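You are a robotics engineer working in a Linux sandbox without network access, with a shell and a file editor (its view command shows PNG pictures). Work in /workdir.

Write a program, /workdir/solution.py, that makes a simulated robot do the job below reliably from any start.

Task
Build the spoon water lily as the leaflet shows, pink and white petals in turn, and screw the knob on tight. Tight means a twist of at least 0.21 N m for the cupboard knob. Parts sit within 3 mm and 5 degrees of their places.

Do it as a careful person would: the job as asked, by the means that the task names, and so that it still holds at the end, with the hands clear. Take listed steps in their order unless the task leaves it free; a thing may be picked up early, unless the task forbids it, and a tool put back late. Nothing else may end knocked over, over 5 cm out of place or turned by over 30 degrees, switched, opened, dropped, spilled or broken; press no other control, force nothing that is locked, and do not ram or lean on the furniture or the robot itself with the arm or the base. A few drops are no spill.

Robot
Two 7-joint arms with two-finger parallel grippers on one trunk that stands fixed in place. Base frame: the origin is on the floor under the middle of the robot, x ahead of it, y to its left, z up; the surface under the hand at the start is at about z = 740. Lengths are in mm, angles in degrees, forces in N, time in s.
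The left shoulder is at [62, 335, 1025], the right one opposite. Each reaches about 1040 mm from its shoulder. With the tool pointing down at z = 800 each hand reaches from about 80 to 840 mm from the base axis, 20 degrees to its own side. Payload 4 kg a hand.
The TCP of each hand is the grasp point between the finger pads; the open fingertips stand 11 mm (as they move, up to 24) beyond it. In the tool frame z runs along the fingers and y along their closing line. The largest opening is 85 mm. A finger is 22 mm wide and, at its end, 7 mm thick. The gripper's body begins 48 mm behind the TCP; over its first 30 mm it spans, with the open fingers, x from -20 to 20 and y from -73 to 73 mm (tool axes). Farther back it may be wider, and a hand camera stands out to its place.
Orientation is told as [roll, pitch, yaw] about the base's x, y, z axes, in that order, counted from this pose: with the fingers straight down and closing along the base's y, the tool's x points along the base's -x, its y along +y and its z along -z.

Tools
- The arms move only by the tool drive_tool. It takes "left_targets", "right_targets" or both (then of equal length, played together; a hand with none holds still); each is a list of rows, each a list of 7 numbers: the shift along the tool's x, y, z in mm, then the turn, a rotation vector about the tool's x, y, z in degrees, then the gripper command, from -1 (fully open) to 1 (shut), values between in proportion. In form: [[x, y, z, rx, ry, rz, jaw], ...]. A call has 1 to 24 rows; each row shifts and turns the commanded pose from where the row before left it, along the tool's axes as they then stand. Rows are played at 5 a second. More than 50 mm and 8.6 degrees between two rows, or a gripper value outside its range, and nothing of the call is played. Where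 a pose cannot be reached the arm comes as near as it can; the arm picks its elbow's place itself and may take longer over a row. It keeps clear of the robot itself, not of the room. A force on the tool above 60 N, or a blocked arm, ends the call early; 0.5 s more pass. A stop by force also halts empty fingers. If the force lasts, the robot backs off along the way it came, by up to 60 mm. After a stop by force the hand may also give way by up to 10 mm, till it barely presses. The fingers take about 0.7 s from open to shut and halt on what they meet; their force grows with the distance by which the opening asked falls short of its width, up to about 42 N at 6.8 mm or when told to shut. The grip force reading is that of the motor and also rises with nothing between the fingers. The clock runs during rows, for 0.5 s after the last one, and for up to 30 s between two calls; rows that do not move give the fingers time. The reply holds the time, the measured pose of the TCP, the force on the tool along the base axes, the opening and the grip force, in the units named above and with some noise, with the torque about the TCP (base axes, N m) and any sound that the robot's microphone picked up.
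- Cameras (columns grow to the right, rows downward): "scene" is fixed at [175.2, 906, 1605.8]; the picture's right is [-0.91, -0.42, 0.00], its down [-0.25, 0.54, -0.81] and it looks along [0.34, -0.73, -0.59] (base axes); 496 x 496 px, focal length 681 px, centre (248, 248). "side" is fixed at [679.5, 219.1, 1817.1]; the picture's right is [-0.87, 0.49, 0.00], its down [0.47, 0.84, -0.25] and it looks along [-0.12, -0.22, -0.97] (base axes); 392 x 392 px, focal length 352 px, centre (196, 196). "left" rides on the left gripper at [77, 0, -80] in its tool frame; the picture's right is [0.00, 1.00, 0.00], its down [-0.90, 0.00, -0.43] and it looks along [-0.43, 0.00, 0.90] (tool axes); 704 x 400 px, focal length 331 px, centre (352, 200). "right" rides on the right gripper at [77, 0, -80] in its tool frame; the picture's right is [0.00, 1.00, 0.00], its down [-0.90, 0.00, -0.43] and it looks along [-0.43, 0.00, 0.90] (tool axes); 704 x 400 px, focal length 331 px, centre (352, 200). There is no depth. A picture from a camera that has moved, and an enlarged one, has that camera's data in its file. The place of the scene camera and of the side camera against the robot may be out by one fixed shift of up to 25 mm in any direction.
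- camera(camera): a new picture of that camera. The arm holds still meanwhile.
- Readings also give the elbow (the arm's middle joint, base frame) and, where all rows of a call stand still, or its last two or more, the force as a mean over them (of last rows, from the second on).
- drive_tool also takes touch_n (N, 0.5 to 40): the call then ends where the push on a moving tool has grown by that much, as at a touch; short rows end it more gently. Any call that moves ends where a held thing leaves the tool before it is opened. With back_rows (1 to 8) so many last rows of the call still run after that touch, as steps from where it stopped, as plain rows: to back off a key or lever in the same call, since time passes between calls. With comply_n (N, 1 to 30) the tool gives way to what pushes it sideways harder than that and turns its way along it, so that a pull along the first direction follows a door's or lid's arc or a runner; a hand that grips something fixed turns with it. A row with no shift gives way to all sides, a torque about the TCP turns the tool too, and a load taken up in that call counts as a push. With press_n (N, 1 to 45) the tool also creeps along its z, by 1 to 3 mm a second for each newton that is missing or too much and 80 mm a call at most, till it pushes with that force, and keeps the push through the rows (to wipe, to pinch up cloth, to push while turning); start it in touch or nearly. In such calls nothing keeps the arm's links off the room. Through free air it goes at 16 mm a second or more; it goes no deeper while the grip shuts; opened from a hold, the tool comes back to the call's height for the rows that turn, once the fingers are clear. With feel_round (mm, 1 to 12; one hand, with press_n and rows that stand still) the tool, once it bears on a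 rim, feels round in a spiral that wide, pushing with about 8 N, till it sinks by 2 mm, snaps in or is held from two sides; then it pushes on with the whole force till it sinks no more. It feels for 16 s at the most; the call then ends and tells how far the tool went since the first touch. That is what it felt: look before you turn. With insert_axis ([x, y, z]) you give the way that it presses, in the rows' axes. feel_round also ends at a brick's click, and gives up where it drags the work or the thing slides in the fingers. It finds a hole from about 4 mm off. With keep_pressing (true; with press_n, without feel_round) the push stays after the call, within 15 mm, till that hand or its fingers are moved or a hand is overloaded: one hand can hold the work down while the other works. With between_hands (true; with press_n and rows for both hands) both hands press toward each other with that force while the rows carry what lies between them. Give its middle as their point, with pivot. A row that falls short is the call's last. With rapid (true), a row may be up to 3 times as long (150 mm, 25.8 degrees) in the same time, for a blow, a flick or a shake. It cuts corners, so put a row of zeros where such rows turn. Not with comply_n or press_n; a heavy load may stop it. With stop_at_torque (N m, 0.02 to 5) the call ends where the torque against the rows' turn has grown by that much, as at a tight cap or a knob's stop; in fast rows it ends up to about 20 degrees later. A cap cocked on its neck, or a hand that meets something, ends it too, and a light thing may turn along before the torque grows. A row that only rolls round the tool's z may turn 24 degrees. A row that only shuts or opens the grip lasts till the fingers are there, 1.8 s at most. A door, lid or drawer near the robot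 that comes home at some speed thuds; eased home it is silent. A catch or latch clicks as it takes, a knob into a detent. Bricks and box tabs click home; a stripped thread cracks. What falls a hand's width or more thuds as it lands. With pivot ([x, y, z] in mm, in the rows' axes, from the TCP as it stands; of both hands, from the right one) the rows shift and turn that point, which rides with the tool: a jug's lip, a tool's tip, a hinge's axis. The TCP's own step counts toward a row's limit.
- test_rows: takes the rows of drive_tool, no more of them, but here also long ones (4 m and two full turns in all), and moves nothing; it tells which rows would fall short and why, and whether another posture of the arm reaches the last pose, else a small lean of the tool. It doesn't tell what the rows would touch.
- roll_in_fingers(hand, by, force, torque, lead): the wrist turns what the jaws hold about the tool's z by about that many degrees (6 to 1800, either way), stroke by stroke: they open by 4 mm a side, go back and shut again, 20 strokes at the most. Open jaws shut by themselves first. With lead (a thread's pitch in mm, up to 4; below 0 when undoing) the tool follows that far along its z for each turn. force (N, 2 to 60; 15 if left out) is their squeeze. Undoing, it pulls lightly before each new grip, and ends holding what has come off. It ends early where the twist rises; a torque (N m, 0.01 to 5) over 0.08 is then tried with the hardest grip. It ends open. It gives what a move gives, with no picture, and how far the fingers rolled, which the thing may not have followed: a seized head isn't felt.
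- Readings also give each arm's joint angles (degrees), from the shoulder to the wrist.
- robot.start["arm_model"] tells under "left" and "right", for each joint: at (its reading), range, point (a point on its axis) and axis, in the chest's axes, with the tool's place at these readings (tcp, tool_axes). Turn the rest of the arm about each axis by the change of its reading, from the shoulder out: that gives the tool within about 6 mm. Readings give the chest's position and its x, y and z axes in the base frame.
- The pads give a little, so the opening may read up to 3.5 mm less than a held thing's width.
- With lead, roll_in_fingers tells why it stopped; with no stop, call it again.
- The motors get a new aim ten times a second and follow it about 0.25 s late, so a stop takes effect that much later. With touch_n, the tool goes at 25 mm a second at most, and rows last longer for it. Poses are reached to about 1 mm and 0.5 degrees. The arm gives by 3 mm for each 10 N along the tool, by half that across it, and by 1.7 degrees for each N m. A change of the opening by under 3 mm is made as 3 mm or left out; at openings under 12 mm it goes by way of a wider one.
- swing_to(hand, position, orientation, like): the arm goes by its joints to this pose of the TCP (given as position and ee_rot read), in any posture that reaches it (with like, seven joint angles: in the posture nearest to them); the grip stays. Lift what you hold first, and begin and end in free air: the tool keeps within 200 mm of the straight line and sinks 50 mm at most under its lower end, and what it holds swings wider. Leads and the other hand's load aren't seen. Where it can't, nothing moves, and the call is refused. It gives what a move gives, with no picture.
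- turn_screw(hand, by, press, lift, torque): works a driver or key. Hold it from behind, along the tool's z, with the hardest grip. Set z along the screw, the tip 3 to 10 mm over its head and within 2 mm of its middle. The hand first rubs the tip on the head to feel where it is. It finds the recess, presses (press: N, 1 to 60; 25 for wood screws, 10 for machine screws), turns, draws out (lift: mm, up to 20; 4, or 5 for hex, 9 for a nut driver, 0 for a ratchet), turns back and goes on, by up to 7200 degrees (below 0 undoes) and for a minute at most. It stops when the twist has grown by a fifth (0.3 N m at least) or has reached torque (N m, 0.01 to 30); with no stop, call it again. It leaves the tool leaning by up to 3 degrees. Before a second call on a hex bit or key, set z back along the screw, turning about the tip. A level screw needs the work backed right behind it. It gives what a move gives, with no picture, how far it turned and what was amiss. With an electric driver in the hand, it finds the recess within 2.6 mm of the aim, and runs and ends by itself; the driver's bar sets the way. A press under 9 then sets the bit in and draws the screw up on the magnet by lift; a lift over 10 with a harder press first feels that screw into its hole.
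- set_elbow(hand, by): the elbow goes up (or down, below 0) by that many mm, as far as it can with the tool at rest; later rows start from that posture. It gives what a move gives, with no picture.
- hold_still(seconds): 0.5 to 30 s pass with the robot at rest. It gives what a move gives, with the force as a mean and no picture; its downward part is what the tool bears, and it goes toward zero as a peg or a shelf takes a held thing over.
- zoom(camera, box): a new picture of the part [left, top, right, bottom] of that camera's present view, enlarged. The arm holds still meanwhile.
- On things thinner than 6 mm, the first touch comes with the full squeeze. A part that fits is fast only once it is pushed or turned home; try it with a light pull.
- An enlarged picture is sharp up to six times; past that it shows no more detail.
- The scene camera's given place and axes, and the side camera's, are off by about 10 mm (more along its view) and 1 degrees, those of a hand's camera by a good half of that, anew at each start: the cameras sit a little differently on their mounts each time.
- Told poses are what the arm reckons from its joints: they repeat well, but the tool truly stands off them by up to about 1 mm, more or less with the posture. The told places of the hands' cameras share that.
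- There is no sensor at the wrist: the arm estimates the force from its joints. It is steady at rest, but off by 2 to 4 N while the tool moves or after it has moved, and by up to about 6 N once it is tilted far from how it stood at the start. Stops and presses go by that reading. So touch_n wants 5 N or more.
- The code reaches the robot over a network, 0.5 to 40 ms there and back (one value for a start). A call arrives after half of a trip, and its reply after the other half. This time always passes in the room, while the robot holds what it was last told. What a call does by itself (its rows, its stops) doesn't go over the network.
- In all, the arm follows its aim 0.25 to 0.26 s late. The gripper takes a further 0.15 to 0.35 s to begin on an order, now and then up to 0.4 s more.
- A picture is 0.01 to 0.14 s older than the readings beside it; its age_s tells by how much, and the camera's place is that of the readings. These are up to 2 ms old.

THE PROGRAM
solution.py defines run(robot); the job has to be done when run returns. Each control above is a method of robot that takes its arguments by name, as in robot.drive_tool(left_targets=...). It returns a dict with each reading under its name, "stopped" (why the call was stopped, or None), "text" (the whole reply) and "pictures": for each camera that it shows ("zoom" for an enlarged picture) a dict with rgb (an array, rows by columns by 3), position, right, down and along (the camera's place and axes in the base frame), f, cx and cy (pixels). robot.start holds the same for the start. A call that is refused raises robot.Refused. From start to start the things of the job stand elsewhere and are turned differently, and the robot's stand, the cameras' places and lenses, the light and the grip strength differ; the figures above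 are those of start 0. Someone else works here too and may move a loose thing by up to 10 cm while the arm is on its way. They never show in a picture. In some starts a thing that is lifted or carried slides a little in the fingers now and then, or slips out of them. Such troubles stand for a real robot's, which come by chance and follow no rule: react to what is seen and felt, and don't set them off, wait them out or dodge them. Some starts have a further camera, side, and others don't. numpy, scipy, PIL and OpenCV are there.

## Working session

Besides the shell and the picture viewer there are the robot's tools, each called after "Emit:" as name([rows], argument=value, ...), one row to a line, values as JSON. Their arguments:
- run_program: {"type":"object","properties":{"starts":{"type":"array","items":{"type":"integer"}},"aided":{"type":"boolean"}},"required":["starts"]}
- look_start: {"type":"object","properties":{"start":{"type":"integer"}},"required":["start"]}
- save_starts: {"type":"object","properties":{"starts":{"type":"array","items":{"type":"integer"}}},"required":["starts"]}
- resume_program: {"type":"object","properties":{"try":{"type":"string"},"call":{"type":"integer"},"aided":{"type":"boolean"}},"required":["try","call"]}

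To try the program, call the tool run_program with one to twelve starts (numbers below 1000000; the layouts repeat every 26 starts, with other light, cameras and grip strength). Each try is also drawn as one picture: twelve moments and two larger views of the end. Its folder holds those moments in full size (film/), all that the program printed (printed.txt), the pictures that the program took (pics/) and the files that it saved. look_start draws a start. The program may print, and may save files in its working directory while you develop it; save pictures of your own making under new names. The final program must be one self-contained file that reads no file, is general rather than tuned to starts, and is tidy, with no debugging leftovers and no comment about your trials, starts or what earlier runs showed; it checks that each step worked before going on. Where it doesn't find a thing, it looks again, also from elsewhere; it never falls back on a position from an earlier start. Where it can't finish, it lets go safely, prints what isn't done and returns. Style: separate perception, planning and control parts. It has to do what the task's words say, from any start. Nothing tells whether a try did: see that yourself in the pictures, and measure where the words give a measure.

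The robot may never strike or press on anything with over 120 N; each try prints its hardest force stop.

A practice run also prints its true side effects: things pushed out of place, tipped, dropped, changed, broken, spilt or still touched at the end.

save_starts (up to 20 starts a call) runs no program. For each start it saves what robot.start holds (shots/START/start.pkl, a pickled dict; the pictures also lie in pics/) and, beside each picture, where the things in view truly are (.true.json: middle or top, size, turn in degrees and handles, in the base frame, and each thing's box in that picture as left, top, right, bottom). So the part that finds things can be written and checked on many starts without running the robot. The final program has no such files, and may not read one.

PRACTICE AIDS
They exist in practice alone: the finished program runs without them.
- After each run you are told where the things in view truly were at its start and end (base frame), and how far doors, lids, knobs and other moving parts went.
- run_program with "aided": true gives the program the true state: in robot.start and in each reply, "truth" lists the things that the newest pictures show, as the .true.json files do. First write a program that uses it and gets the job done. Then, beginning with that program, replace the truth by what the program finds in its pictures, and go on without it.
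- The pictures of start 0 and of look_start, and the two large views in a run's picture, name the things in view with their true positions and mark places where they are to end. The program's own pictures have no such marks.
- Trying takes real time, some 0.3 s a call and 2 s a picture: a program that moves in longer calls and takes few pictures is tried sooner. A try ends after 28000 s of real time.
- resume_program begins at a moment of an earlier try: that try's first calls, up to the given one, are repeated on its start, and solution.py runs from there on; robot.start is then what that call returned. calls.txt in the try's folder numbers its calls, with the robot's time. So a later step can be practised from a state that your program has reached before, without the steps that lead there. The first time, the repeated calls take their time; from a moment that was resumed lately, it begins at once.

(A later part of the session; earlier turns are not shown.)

View /workdir/v/m.jpg

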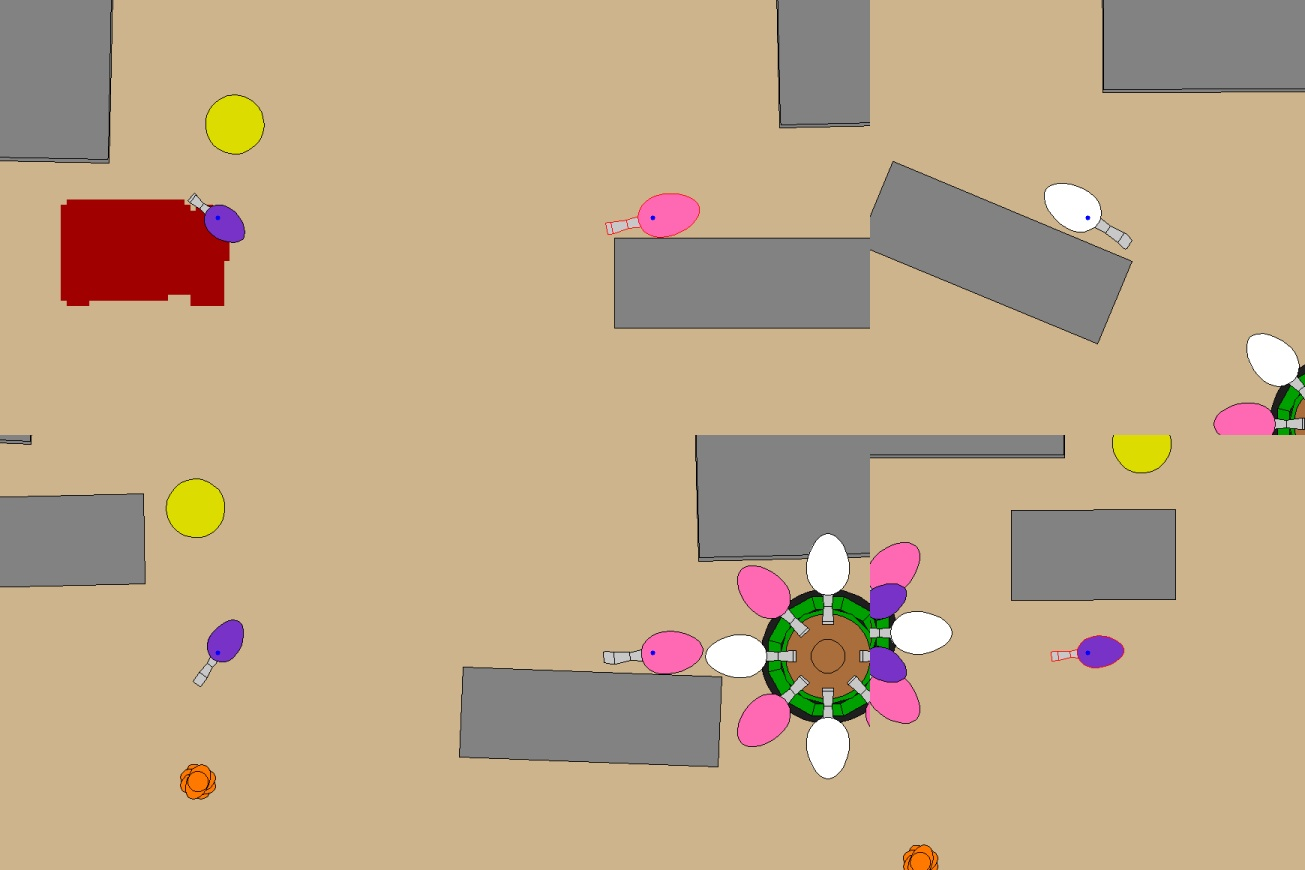

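```bash
cd /workdir; ls; wc -l src/*.py; cat build.py; cat ed.py
```

```text
build.py
c4.py
c5.py
c6.py
c7.py
c8.py
c9.py
cal1.py
cal2.py
cal3.py
col1.py
dev.py
ed.py
ex1.py
ex10.py
ex11.py
ex12.py
ex13.py
ex14.py
ex2.py
ex3.py
ex4.py
ex5.py
ex5lib.py
ex6.py
ex7.py
ex8.py
ex9.py
exb.py
exlib.py
grip1.py
hooks.py
lg.py
m1.py
m2.py
m3.py
m4.py
m5.py
m6.py
mont.py
p0.py
p1.py
p2.py
p3.py
pics
runs
s1.py
s2.py
s3.py
s4.py
s5.py
s6.py
s7.py
s8.py
s9.py
shape1.py
shape2.py
shape3.py
shape4.py
shots
showlog.py
sk.py
solution.py
src
st.py
start0
sv.py
t1.py
t2.py
truth.py
v
wm.py
x1.py
  189 src/a_geometry.py
  144 src/b_models.py
  226 src/c_fit.py
  289 src/d_find.py
   87 src/d_world.py
   80 src/e_arm.py
  385 src/f_plan.py
   75 src/f_route.py
  138 src/g_hand.py
  378 src/h_skills.py
   86 src/i_job.py
 2077 total
import sys,glob,pickle,base64,zlib,re
src=''.join(open(f).read() for f in sorted(glob.glob('/workdir/src/*.py')))
extra=''
st=[a for a in sys.argv[1:] if a.endswith('.pkl')]
if len(sys.argv)>1:
    blob=None
    if st:
        S=pickle.load(open(st[0],'rb')); S['calls']=int(re.findall(r'state_(\d+)',st[0])[0])
        blob=base64.b64encode(zlib.compress(pickle.dumps(S))).decode()
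    extra=f'\n\n_RESUME={blob!r}\n'
open('/workdir/solution.py','w').write(src+extra+''.join('\n\n'+open(f).read() for f in sys.argv[1:] if f.endswith('.py')))
compile(open('/workdir/solution.py').read(),'s','exec')
def edit(p,*pairs):
    p='/workdir/src/'+p; s=open(p).read()
    for a,b in pairs:
        if isinstance(a,tuple): i=s.index(a[0]); j=s.index(a[1],i) if a[1] else len(s); s=s[:i]+b+s[j:]
        else: assert s.count(a)==1,(p,a,s.count(a)); s=s.replace(a,b)
    open(p,'w').write(s)
```

```bash
cd /workdir; cat src/a_geometry.py src/b_models.py
```

```text
import functools
import itertools
from dataclasses import dataclass, field

import cv2
import numpy as np
from scipy.optimize import least_squares, linear_sum_assignment
from scipy.spatial import ConvexHull
from scipy.spatial.transform import Rotation

# ======================================================================================
# Geometry: poses are 4 x 4 matrices, lengths are in mm, angles in degrees
# ======================================================================================

X, Y, Z = np.eye(3)
TOOL_DOWN = np.diag([-1.0, 1.0, -1.0, 1.0])


def unit(v):
    return v / np.maximum(np.linalg.norm(v, axis=-1, keepdims=True), 1e-9)


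def frame(rotation=np.eye(3), origin=(0, 0, 0)):
    pose = np.eye(4)
    pose[:3, :3], pose[:3, 3] = rotation, origin
    return pose


def shift(*xyz):
    return frame(origin=np.ravel(xyz))


def turn(axis, angle=1.0):
    """Turn about an axis by an angle, or by a rotation vector alone."""
    return frame(Rotation.from_rotvec(np.asarray(axis, float) * angle, degrees=True).as_matrix())


def raised(pose, height):
    return shift(0, 0, height) @ pose


def inverse(pose):
    return frame(pose[:3, :3].T, -pose[:3, :3].T @ pose[:3, 3])


def place(pose, points):
    return np.asarray(points, float) @ pose[:3, :3].T + pose[:3, 3]


def rotation_vector(pose):
    return Rotation.from_matrix(pose[:3, :3]).as_rotvec(degrees=True)


def angle_between(a, b):
    return float(np.degrees(np.arccos(np.clip(unit(a) @ unit(b), -1, 1))))


def heading(v):
    return float(np.degrees(np.arctan2(v[1], v[0])))


def wrap(angle, period=360.0):
    return (angle + period / 2) % period - period / 2


def tilt_of(pose):
    return angle_between(pose[:3, 2], Z)


def blend(a, b, share):
    """The pose that share of the way from a to b."""
    pose = a @ turn(rotation_vector(inverse(a) @ b), share)
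    pose[:3, 3] = a[:3, 3] + share * (b[:3, 3] - a[:3, 3])
    return pose


def pose_from_reading(position, angles):
    return frame(Rotation.from_euler("xyz", angles, degrees=True).as_matrix(), position) @ TOOL_DOWN


def reading_from_pose(pose):
    angles = Rotation.from_matrix((pose @ TOOL_DOWN)[:3, :3]).as_euler("xyz", degrees=True)
    return pose[:3, 3].tolist(), angles.tolist()


def ring(radius, z, count=32):
    angles = np.linspace(0, 2 * np.pi, count, endpoint=False)
    return np.c_[radius * np.cos(angles), radius * np.sin(angles), np.full(count, float(z))]


def corners(xs, ys, zs):
    return np.array(list(itertools.product(xs, ys, zs)), float)


def along_segments(starts, ends, spacing):
    """Evenly spread points on segments, and for each the number of its segment."""
    lengths = np.linalg.norm(ends - starts, axis=1)
    reach = np.r_[0, np.cumsum(lengths)]
    at = np.arange(spacing / 2, reach[-1], spacing)
    index = np.searchsorted(reach, at) - 1
    share = (at - reach[index]) / lengths[index]
    return starts[index] + share[:, None] * (ends - starts)[index], index


class Convex:
    """A convex piece of a solid. Its tag tells what its edges look like; None hides them."""

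    def __init__(self, points, tag=None, crease=50.0):
        hull = ConvexHull(points)
        self.tag = tag
        self.points = hull.points[hull.vertices]
        self.planes = np.unique(hull.equations.round(5), axis=0)
        self.middle = (self.points.min(0) + self.points.max(0)) / 2
        self.radius = np.linalg.norm(self.points - self.middle, axis=1).max()
        face, corner = np.nonzero(hull.neighbors > np.arange(len(hull.neighbors))[:, None])
        sides = np.stack([hull.equations[face], hull.equations[hull.neighbors[face, corner]]], 1)
        bend = np.einsum("ij,ij->i", sides[:, 0, :3], sides[:, 1, :3])
        real = bend < 0.99999
        self.starts = hull.points[hull.simplices[face, (corner + 1) % 3]][real]
        self.ends = hull.points[hull.simplices[face, (corner + 2) % 3]][real]
        self.sides, self.sharp = sides[real], bend[real] < np.cos(np.radians(crease))

    def edges_seen_from(self, eye):
        """Masks of the outline's edges and of the sharp edges that face the eye."""
        facing = self.sides[..., :3] @ eye + self.sides[..., 3] > 0
        return facing[:, 0] != facing[:, 1], facing.all(1) & self.sharp

    def hides(self, points, eye, grow=0.0):
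        """Whether the line of sight from each point to the eye passes through this piece."""
        at_point = points @ self.planes[:, :3].T + self.planes[:, 3] - grow
        at_eye = self.planes[:, :3] @ eye + self.planes[:, 3] - grow
        with np.errstate(divide="ignore", invalid="ignore"):
            share = at_point / (at_point - at_eye)
        enters = np.where(at_point > 0, np.where(at_eye > 0, 2.0, share), 0.0).max(1)
        leaves = np.where((at_point <= 0) & (at_eye > 0), share, 1.0).min(1)
        return enters < leaves

    def distance(self, points):
        """A lower bound of each point's distance from the piece; below 0 inside it."""
        return (points @ self.planes[:, :3].T + self.planes[:, 3]).max(-1)


@dataclass
class Mark:
    """A closed line on a flat face, running anticlockwise about the face's normal."""
    line: np.ndarray
    tag: str = "hole"
    normal: np.ndarray = field(default_factory=lambda: Z)


class Solid:
    """A rigid thing: convex pieces and the marks on them."""

    def __init__(self, pieces, marks=()):
        self.pieces, self.marks = list(pieces), list(marks)
        self.points = np.vstack([piece.points for piece in self.pieces])
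        self.middle = (self.points.min(0) + self.points.max(0)) / 2
        self.radius = np.linalg.norm(self.points - self.middle, axis=1).max()

    def hides(self, points, eye, grow=0.0):
        return np.any([piece.hides(points, eye, grow) for piece in self.pieces], axis=0)

    def distance(self, points):
        return np.min([piece.distance(points) for piece in self.pieces], axis=0)

    def visible_edges(self, eye, spacing):
        """Points on the edges that the eye sees: place, direction, outward side and tag."""
        groups = []
        for piece in self.pieces:
            if piece.tag:
                for chosen, tag in zip(piece.edges_seen_from(eye), (piece.tag, "crease")):
                    if chosen.any():
                        outward = piece.sides[chosen, :, :3].sum(1)
                        groups.append((piece.starts[chosen], piece.ends[chosen], outward, tag, piece))
        for mark in self.marks:
            if unit(eye - mark.line[0]) @ mark.normal > 0.15:
                ends = np.roll(mark.line, -1, axis=0)
                groups.append((mark.line, ends, np.cross(ends - mark.line, mark.normal), mark.tag, None))
        found = [(np.zeros((0, 3)),) * 3 + (np.zeros(0, str),)]
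        for starts, ends, outward, tag, owner in groups:
            points, index = along_segments(starts, ends, spacing * (0.6 if owner is None else 1.0))
            seen = np.ones(len(points), bool)
            for piece in self.pieces:
                if piece is not owner:
                    seen &= ~piece.hides(points, eye, -0.05 if owner is None else 0.05)
            index = index[seen]
            found.append((points[seen], unit(ends - starts)[index], unit(outward)[index],
                          np.full(len(index), tag)))
        return tuple(np.concatenate(column) for column in zip(*found))


# ======================================================================================
# Shapes of the parts and of the hand
# ======================================================================================

def lathe(profile, tag=None, count=32, crease=170.0):
    return Convex(np.vstack([ring(radius, z, count) for radius, z in profile]), tag, crease)


def slot_mark(pose, width):
    """The mouth of a slot whose long side runs along the y axis of the pose."""
    return Mark(place(pose, np.array([[-1, -1, 0], [1, -1, 0], [1, 1, 0], [-1, 1, 0]]) * [1.8, width / 2, 0]))


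class Hub(Solid):
    """A wooden disc with a ring of slots and a boss. The origin is in its bottom face."""

    FACE = 20.0

    def __init__(self, radius, boss, height, slots, slot_radius, slot_width):
        self.height, self.boss = height, boss
        self.slots = [turn(Z, 360 / slots * k) @ shift(slot_radius, 0, self.FACE) for k in range(slots)]
        super().__init__(
            [lathe([(radius - 1, 0), (radius, 1), (radius, self.FACE - 1), (radius - 1, self.FACE)], "wood"),
             lathe([(boss, 1), (boss, height - 1), (boss - 1, height)], "wood")],
            [slot_mark(slot, slot_width) for slot in self.slots] + [Mark(ring(3.5, height, 24))])


class Spoon(Solid):
    """A spoon as it stands in a slot: the origin is the tang's tip, z runs up the tang and
    the bowl lies toward +x."""

    RISE, THICK = 13.5, 2.8

    def __init__(self, colour, width, bend, stem, waist, bowl):
        (waist_at, waist_width), (bowl_at, length, breadth, depth, proud) = waist, bowl
        self.colour, self.width, self.bend, self.bowl_size = colour, width, bend, (length, breadth)
        self.stem = shift(0, 0, bend) @ turn(Y, -self.RISE)
        self.bowl = self.stem @ shift(bowl_at + length / 2, 0, proud)
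        wide, thick = [-width / 2, width / 2], [-self.THICK / 2, self.THICK / 2]
        narrow = [-waist_width / 2, waist_width / 2]
        tang = np.vstack([corners([-0.5, 0.5], [1.6 - width / 2, width / 2 - 1.6], [0]),
                          corners(thick, wide, [2.7, bend - 1.0]),
                          place(self.stem, corners([0.8, 1.4], wide, thick[1:]))])
        root = np.vstack([corners([1.1], wide, thick), corners([waist_at + 0.2], narrow, thick)])
        neck = np.vstack([corners([stem], wide, thick), corners([waist_at - 0.2], narrow, thick)])
        egg = ring(1, 0, 28)
        egg[:, 1] *= 1 - 0.15 * egg[:, 0]
        egg *= [length / 2, breadth / 2, 0]
        shell = [egg] + [egg * share - [0, 0, 1.5 + depth * (1 - share ** 2)] for share in (1, 0.75, 0.4)]
        super().__init__([Convex(tang, "steel"), Convex(place(self.stem, root), "steel"),
                          Convex(place(self.stem, neck), "steel"),
                          Convex(place(self.bowl, np.vstack(shell)), colour)])


def rack_solid(length, columns, pitch, slot_width):
    places = [shift(x, (k - (columns - 1) / 2) * pitch, RACK_HEIGHT) for k in range(columns) for x in (-12, 12)]
    block = corners([-40, 40], [-length / 2, length / 2], [0, RACK_HEIGHT])
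    return Solid([Convex(block, "grey")], [slot_mark(pose, slot_width) for pose in places])


def tin_solid():
    """A fluted wall round a floor with a hole."""
    rim = ring(1, TIN_HEIGHT, 160)
    rim[:, :2] *= 56.0 + 1.1 * np.cos(np.linspace(0, 40 * np.pi, 160, endpoint=False))[:, None]
    stave = [(r, side * r * 0.268, z) for r, z in ((42, 0), (43, 0), (52, 15.3), (53, 15.3)) for side in (-1, 1)]
    wall = [Convex(place(turn(Z, angle), stave)) for angle in range(0, 360, 30)]
    marks = [Mark(rim, "green"), Mark(ring(43.2, TIN_FLOOR, 48), "plain"), Mark(ring(3.5, TIN_FLOOR, 24), "plain")]
    return Solid(wall + [lathe([(43, 0), (43, TIN_FLOOR - 0.2)], count=12)], marks)


def knob_solid():
    """Eight lobes on a short foot."""
    profile = [(7.6, 6), (16.1, 11.8), (16.2, 19.5), (11.6, 24.8), (2, KNOB_HEIGHT)]
    bar = np.vstack([ring(radius, z, 24) * [1, 0.62, 1] for radius, z in profile])
    return Solid([Convex(place(turn(Z, angle), bar), "orange", 170) for angle in range(0, 180, 45)]
                 + [lathe([(9, 0), (9, 1.6), (6.5, 6.5)], "orange")])


def leaflet_solid():
    """A leaning board on a prop. The origin is under the middle of its lower edge."""
    board = place(shift(0, 0, 9) @ turn(Y, 31), corners([0, 2], [-210, 210], [0, 297]))
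    prop = np.vstack([board + [3, 0, -2], corners([5, 190], [-210, 210], [0, 7])]) * [1, 0.995, 1]
    return Solid([Convex(board, "paper", 170), Convex(prop)])


TABLE = 740.0
ROOM = np.array([[100.0, -900.0], [1100.0, 900.0]])
ROD_TOP, STAND_SEAT, RACK_HEIGHT = 111.0, 22.0, 22.5
TIN_FLOOR, TIN_HEIGHT, DISC_HEIGHT, KNOB_HEIGHT = 2.0, 16.0, 12.3, 26.0

SOUP_SPOON = dict(width=10.0, bend=20.0, stem=28.6, waist=(15.5, 7.1), bowl=(25.5, 55.8, 37.6, 7.5, 1.0))
SHAPES = {
    "stand": Solid([lathe([(59.7, 0), (59.7, 10.5), (56.4, 13)], "black", 48), lathe([(25, 2), (25, STAND_SEAT)]),
                    lathe([(3, 5), (3, ROD_TOP - 1.2), (1.8, ROD_TOP)], "steel", 12)]),
    "tin": tin_solid(),
    "large hub": Hub(38.0, 15.0, 32.0, 8, 30.0, 11.0),
    "small hub": Hub(28.0, 12.0, 43.0, 6, 20.0, 9.0),
    "disc": Solid([lathe([(26, 0), (26, DISC_HEIGHT - 1.1), (24.9, DISC_HEIGHT)], "yellow", 48)],
                  [Mark(ring(3.5, DISC_HEIGHT, 24), "plain")]),
    "knob": knob_solid(),
    "pink spoon": Spoon("pink", **SOUP_SPOON),
    "white spoon": Spoon("white", **SOUP_SPOON),
    "teaspoon": Spoon("purple", 8.0, 19.3, 20.9, (11.8, 5.6), (18.0, 41.5, 27.9, 5.3, 0.7)),
    "long rack": rack_solid(230, 4, 60, 11),
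    "short rack": rack_solid(146, 3, 52, 9),
    "leaflet": leaflet_solid(),
    "finished lily": Solid([lathe([(112, 0), (112, 70), (26, 130)])]),
}

CAMERA_MOUNT = shift(77, 0, -80) @ turn(Y, -25.4) @ turn(Z, 90)
WIDEST = 85.0


def fingertip(opening):
    """How far the fingertips stand beyond the TCP; they swing forward as they close."""
    return float(np.sqrt(57.5 ** 2 - (opening / 2 - 5.6) ** 2) - 33.0)


def prism(half_depth, outline):
    return np.array([(x, y, z) for x in (-half_depth, half_depth) for y, z in outline], float)


@functools.cache
def fingers_solid(opening):
    inner, tip = opening / 2, fingertip(opening)
    swing = opening / WIDEST
    one_side = [corners([-11, 11], [inner, inner + 7], [tip - 38, tip]),
                prism(8, [(inner + 6, tip - 7), (inner + 10, tip - 7), (inner + 13, tip - 15),
                          (inner + 13, tip - 40), (inner + 6, tip - 40)]),
                prism(15, [(inner + 1, tip - 38), (inner + 14, tip - 36), (inner + 33, tip - 41),
                           (65 + 5 * swing, -58 - 25 * swing), (58 + 5 * swing, -72 - 21 * swing), (30, -88)]),
                prism(20, [(inner + 2, tip - 50), (inner + 13, tip - 44), (20, -84), (7, -78)])]
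    return Solid([Convex(points * [1, side, 1]) for points in one_side for side in (-1, 1)])


HAND_BODY = Solid([
    Convex(prism(15, [(-17, -48), (17, -48), (-42, -80), (42, -80), (-36, -97), (36, -97)])),
    lathe([(40, -96), (40, -260)], count=12), lathe([(45, -250), (62, -290), (62, -330), (45, -360)], count=12),
    Convex(corners([-56, -30], [-17, 17], [-119, -78])),
    Convex(place(CAMERA_MOUNT, corners([-20, 20], [-15, 15], [-29, -3]))),
    Convex(np.vstack([corners([35], [-8, 8], [-125, -113]), corners([72], [-8, 8], [-109, -97])])),
    Convex(corners([30, 81], [-46, 46], [-161, -135]))])
```

```bash
cd /workdir; cat src/c_fit.py
```

```text
# ======================================================================================
# Perception: pictures, and solids fitted to their edges
# ======================================================================================

TONES = np.array([[1 / 3, 1, 0.5], [1 / 3, -1, 0.5], [1 / 3, 0, -1]], np.float32)  # light, red, yellow


class View:
    """A picture of a hand camera, with the tool's pose and the fingers that stand before the lens."""

    def __init__(self, picture, tool, mount, fingers=None):
        self.rgb = picture["rgb"]
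        self.focal = float(picture["f"])
        self.centre = np.array([picture["cx"], picture["cy"]]) - 0.5
        self.size = np.array(self.rgb.shape[1::-1])
        self.tool, self.mount = tool, mount
        self.smooth = cv2.GaussianBlur(self.rgb.astype(np.float32), (0, 0), 0.9) + 12.0
        self.fingers = fingers

    @property
    def camera(self):
        return self.tool @ self.mount

    @property
    def eye(self):
        return self.camera[:3, 3]

    def project(self, points):
        local = place(inverse(self.camera), points)
        return local[..., :2] / np.maximum(local[..., 2:], 1.0) * self.focal + self.centre

    def rays(self, pixels):
        flat = (np.asarray(pixels, float) - self.centre) / self.focal
        return np.concatenate([flat, np.ones_like(flat[..., :1])], -1) @ self.camera[:3, :3].T

    def at_height(self, pixels, z):
        rays = self.rays(pixels)
        return self.eye + rays * (z - self.eye[2]) / np.minimum(rays[..., 2:], -1e-3)

    def scale_at(self, point):
        """Pixels per mm."""
        return self.focal / max((point - self.eye) @ self.camera[:3, 2], 1.0)

    def frames(self, points):
        pixels = self.project(points)
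        return ((pixels > 3) & (pixels < self.size - 4)).all(-1)

    def free_of_fingers(self):
        mask = np.ones(self.rgb.shape[:2], np.uint8)
        for piece in self.fingers.pieces:
            grown = piece.points + 2 * np.sign(piece.points - piece.middle)
            pixels = np.clip(self.project(place(self.tool, grown)), -1e5, 1e5).astype(np.int32)
            cv2.fillConvexPoly(mask, cv2.convexHull(pixels), 0)
        return mask

    def overlooks(self, points):
        """A quick test whether points far below the fingers are in the picture."""
        columns, rows = np.moveaxis(np.clip(self.project(points), 0, self.size - 1).astype(int), -1, 0)
        return self.frames(points) & (self.free_of_fingers[rows, columns] > 0)

    def shows(self, points, others=(), grow=1.0):
        """Whether each point is in the picture, with neither the fingers nor others before it."""
        seen = self.frames(points)
        for solid, pose in [*([(self.fingers, self.tool)] if self.fingers else []), *others]:
            back = inverse(pose)
            if seen.any():
                seen[seen] = ~solid.hides(place(back, points[seen]), place(back, self.eye), grow)
        return seen

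    def sample(self, pixels):
        pixels = pixels.astype(np.float32)
        return cv2.remap(self.smooth, pixels[..., 0], pixels[..., 1], cv2.INTER_LINEAR,
                         borderMode=cv2.BORDER_REPLICATE)

    def tones(self, points):
        """Light, red and yellow at rows and columns of points."""
        return np.log(self.sample(self.project(points))) @ TONES

    def table_tones(self):
        """The wooden table is the largest of the yellowish areas."""
        tones = np.log(self.smooth[::8, ::8]).reshape(-1, 3) @ TONES
        order = np.argsort(tones[:, 2])
        return np.median(tones[order[int(0.55 * len(order)):int(0.9 * len(order))]], axis=0)


def sharpened(picture, tiles):
    """One large picture from enlargements of the parts of a picture, lit as that picture is."""
    side = round(len(tiles) ** 0.5)
    rough = cv2.resize(picture["rgb"], None, fx=side, fy=side).astype(np.float32)
    parts = [part for row in np.vsplit(rough, side) for part in np.hsplit(row, side)]
    for part, tile in zip(parts, tiles):
        fine = tile["rgb"].astype(np.float32)
        part[:] = fine * (cv2.GaussianBlur(part, (0, 0), 8) + 1) / (cv2.GaussianBlur(fine, (0, 0), 8) + 1)
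    return {"rgb": np.clip(rough, 0, 255).astype(np.uint8), **{key: picture[key] * side for key in ("f", "cx", "cy")}}


def edge_strength(tags, slopes):
    """How much a change of (brightness, redness, yellowness), going outward, suits each tag."""
    light, red, yellow = slopes.transpose(2, 0, 1)
    plain = np.sqrt(light ** 2 + 2 * red ** 2 + 2 * yellow ** 2)
    suited = {
        "hole": 0.6 * light,
        "pink": 0.7 * yellow - 1.3 * red,
        "purple": 0.8 * yellow - 0.4 * red,
        "white": np.maximum(1.6 * yellow - 0.5 * light, -light),
        "green": red,
        "orange": -0.8 * red - 0.6 * yellow,
        "yellow": -yellow,
        "wood": np.maximum(-2.5 * red - 1.5 * yellow, 0.5 * plain),
        "black": 0.5 * light + yellow,
    }
    strength = plain
    for tag in set(tags) & set(suited):
        strength = np.where((tags == tag)[:, None], np.maximum(suited[tag], 0), strength)
    return strength


class Edges:
    """A solid's visible edge points in one view, and the picture's edges found across each."""

    CHOICES = 4

    def __init__(self, view, solid, pose, reach, others=(), spacing=1.5):
        local, direction, outward, tags = solid.visible_edges(place(inverse(pose), view.eye), spacing)
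        seen = view.shows(place(pose, local), others)
        self.view, self.local, self.tags = view, local[seen], tags[seen]
        self.scale = view.scale_at(place(pose, solid.middle))
        self.pixels = view.project(place(pose, self.local))
        run = view.project(place(pose, self.local + 0.1 * direction[seen])) - self.pixels
        self.normals = unit(run[:, ::-1] * [1, -1])
        out = view.project(place(pose, self.local + 0.1 * outward[seen])) - self.pixels
        self.normals *= np.where((out * self.normals).sum(1) < 0, -1, 1)[:, None]
        self.offsets = self.weights = np.zeros((0, self.CHOICES))
        if len(self.local):
            self.search(int(np.clip(reach * self.scale, 4, 70)))

    def search(self, reach):
        steps = np.arange(-reach - 2, reach + 3)
        lines = self.pixels[:, None] + steps[None, :, None] * self.normals[:, None]
        beside = self.normals[:, None, ::-1] * [1, -1]
        profile = sum(self.view.sample(lines + k * beside) for k in (-1.5, 0, 1.5)) / 3
        level = cv2.blur(profile, (13, 1), borderType=cv2.BORDER_REPLICATE)[:, 1:-1]
        strength = edge_strength(self.tags, (profile[:, 2:] - profile[:, :-2]) / (2 * level) @ TONES)
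        before, here, after = strength[:, :-2], strength[:, 1:-1], strength[:, 2:]
        peaks = np.where((here > before) & (here >= after), here, 0)
        exact = steps[2:-2] + 0.5 * (before - after) / np.minimum(before - 2 * here + after, -1e-9)
        best = np.argsort(-peaks, axis=1)[:, :self.CHOICES]
        power = np.take_along_axis(peaks, best, 1) ** 2
        self.offsets = np.where(power > 0, np.take_along_axis(exact, best, 1), 0) / self.scale
        self.weights = power / (power + 0.03 ** 2) * np.sqrt(power / (power.max(1, keepdims=True) + 1e-9))

    def travel(self, pose):
        """How far each point has moved across its edge, in mm, if the solid has this pose."""
        return ((self.view.project(place(pose, self.local)) - self.pixels) * self.normals).sum(1) / self.scale

    def pull(self, travel, blur):
        """For each point the gap to the edge that it most likely belongs to, and the trust in it."""
        gaps = self.offsets - travel[:, None]
        odds = self.weights * np.exp(-0.5 * (gaps / max(blur, 0.7 / self.scale)) ** 2)
        total = odds.sum(1)
        return (odds * gaps).sum(1) / (total + 1e-9), total / (total + 0.15)


@dataclass
class Fit:
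    pose: np.ndarray
    score: float                # share of the visible edge points that lie on an edge
    count: int
    shares: dict                # that share for each tag


def nudged(pose, pivot, step):
    """The pose shifted by step[:3] and turned by step[3:] about a point of it, in its own axes."""
    return pose @ shift(pivot + step[:3]) @ turn(step[3:]) @ shift(-pivot)


def fit_solid(solid, pose, views, slack, blurs=(3.0, 1.5, 0.7, 0.3), others=(), spacing=1.5):
    """Moves a solid onto the edges in the views. Slack is the doubt about the first pose:
    three shifts and three turns in the solid's own axes."""
    step, probes = np.zeros(6), np.eye(6) * 0.01
    stiffness = np.diag(1 / np.square(slack))
    for blur in blurs:
        now = nudged(pose, solid.middle, step)
        edges = [Edges(view, solid, now, 3 * blur + 0.5, others, spacing) for view in views]
        slopes = np.vstack([np.stack([e.travel(nudged(pose, solid.middle, step + probe)) / 0.01
                                      for probe in probes], 1) for e in edges])
        for _ in range(5):
            now = nudged(pose, solid.middle, step)
            gaps, trust = np.hstack([e.pull(e.travel(now), blur) for e in edges])
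            weighted = slopes.T * trust / (2 * blur) ** 2
            step = step + np.linalg.solve(weighted @ slopes + stiffness, weighted @ gaps - stiffness @ step)
    pose = nudged(pose, solid.middle, step)
    trust = np.hstack([e.pull(e.travel(pose), blurs[-1])[1] for e in edges])
    tags = np.hstack([e.tags for e in edges])
    shares = {tag: float(trust[tags == tag].mean()) for tag in set(tags)}
    return Fit(pose, float(trust.sum() / (len(trust) + 5)), len(trust), shares)


def best_fit(solid, poses, views, slack, blurs=(3.0, 1.5, 0.7, 0.3), others=(), finalists=3, doubt=lambda pose: 0):
    """The best fit from many first guesses: all are tried roughly, the best few finely."""
    def merit(fit):
        return fit.score - doubt(fit.pose)

    spacing = max(solid.radius / 25, 1.0)
    rough = [fit_solid(solid, pose, views, slack, blurs[:2], others, 2 * spacing) for pose in poses]
    return max((fit_solid(solid, fit.pose, views, slack, blurs[1:], others, spacing)
                for fit in sorted(rough, key=merit)[-finalists:]), key=merit)


def fit_mount(marks):
    """Where the camera truly sits on the hand, and the largest miss of that fit. Each mark is a pose
    of the tool, and where one and the same point then lay in the camera's frame."""
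    def mount(x):
        return CAMERA_MOUNT @ shift(x[:3]) @ turn(x[3:6])

    def misses(x):
        gaps = [(place(inverse(tool @ mount(x)), x[6:]) - seen, unit(seen)) for tool, seen in marks]
        return np.concatenate([gap - 0.8 * (gap @ depth) * depth for gap, depth in gaps])

    first = np.r_[np.zeros(6), place(marks[0][0] @ CAMERA_MOUNT, marks[0][1])]
    best = least_squares(lambda x: np.r_[misses(x) / 0.2, x[:6] / [4, 4, 8, 0.6, 0.6, 0.6]], first).x
    return mount(best), np.abs(misses(best)).max()
```

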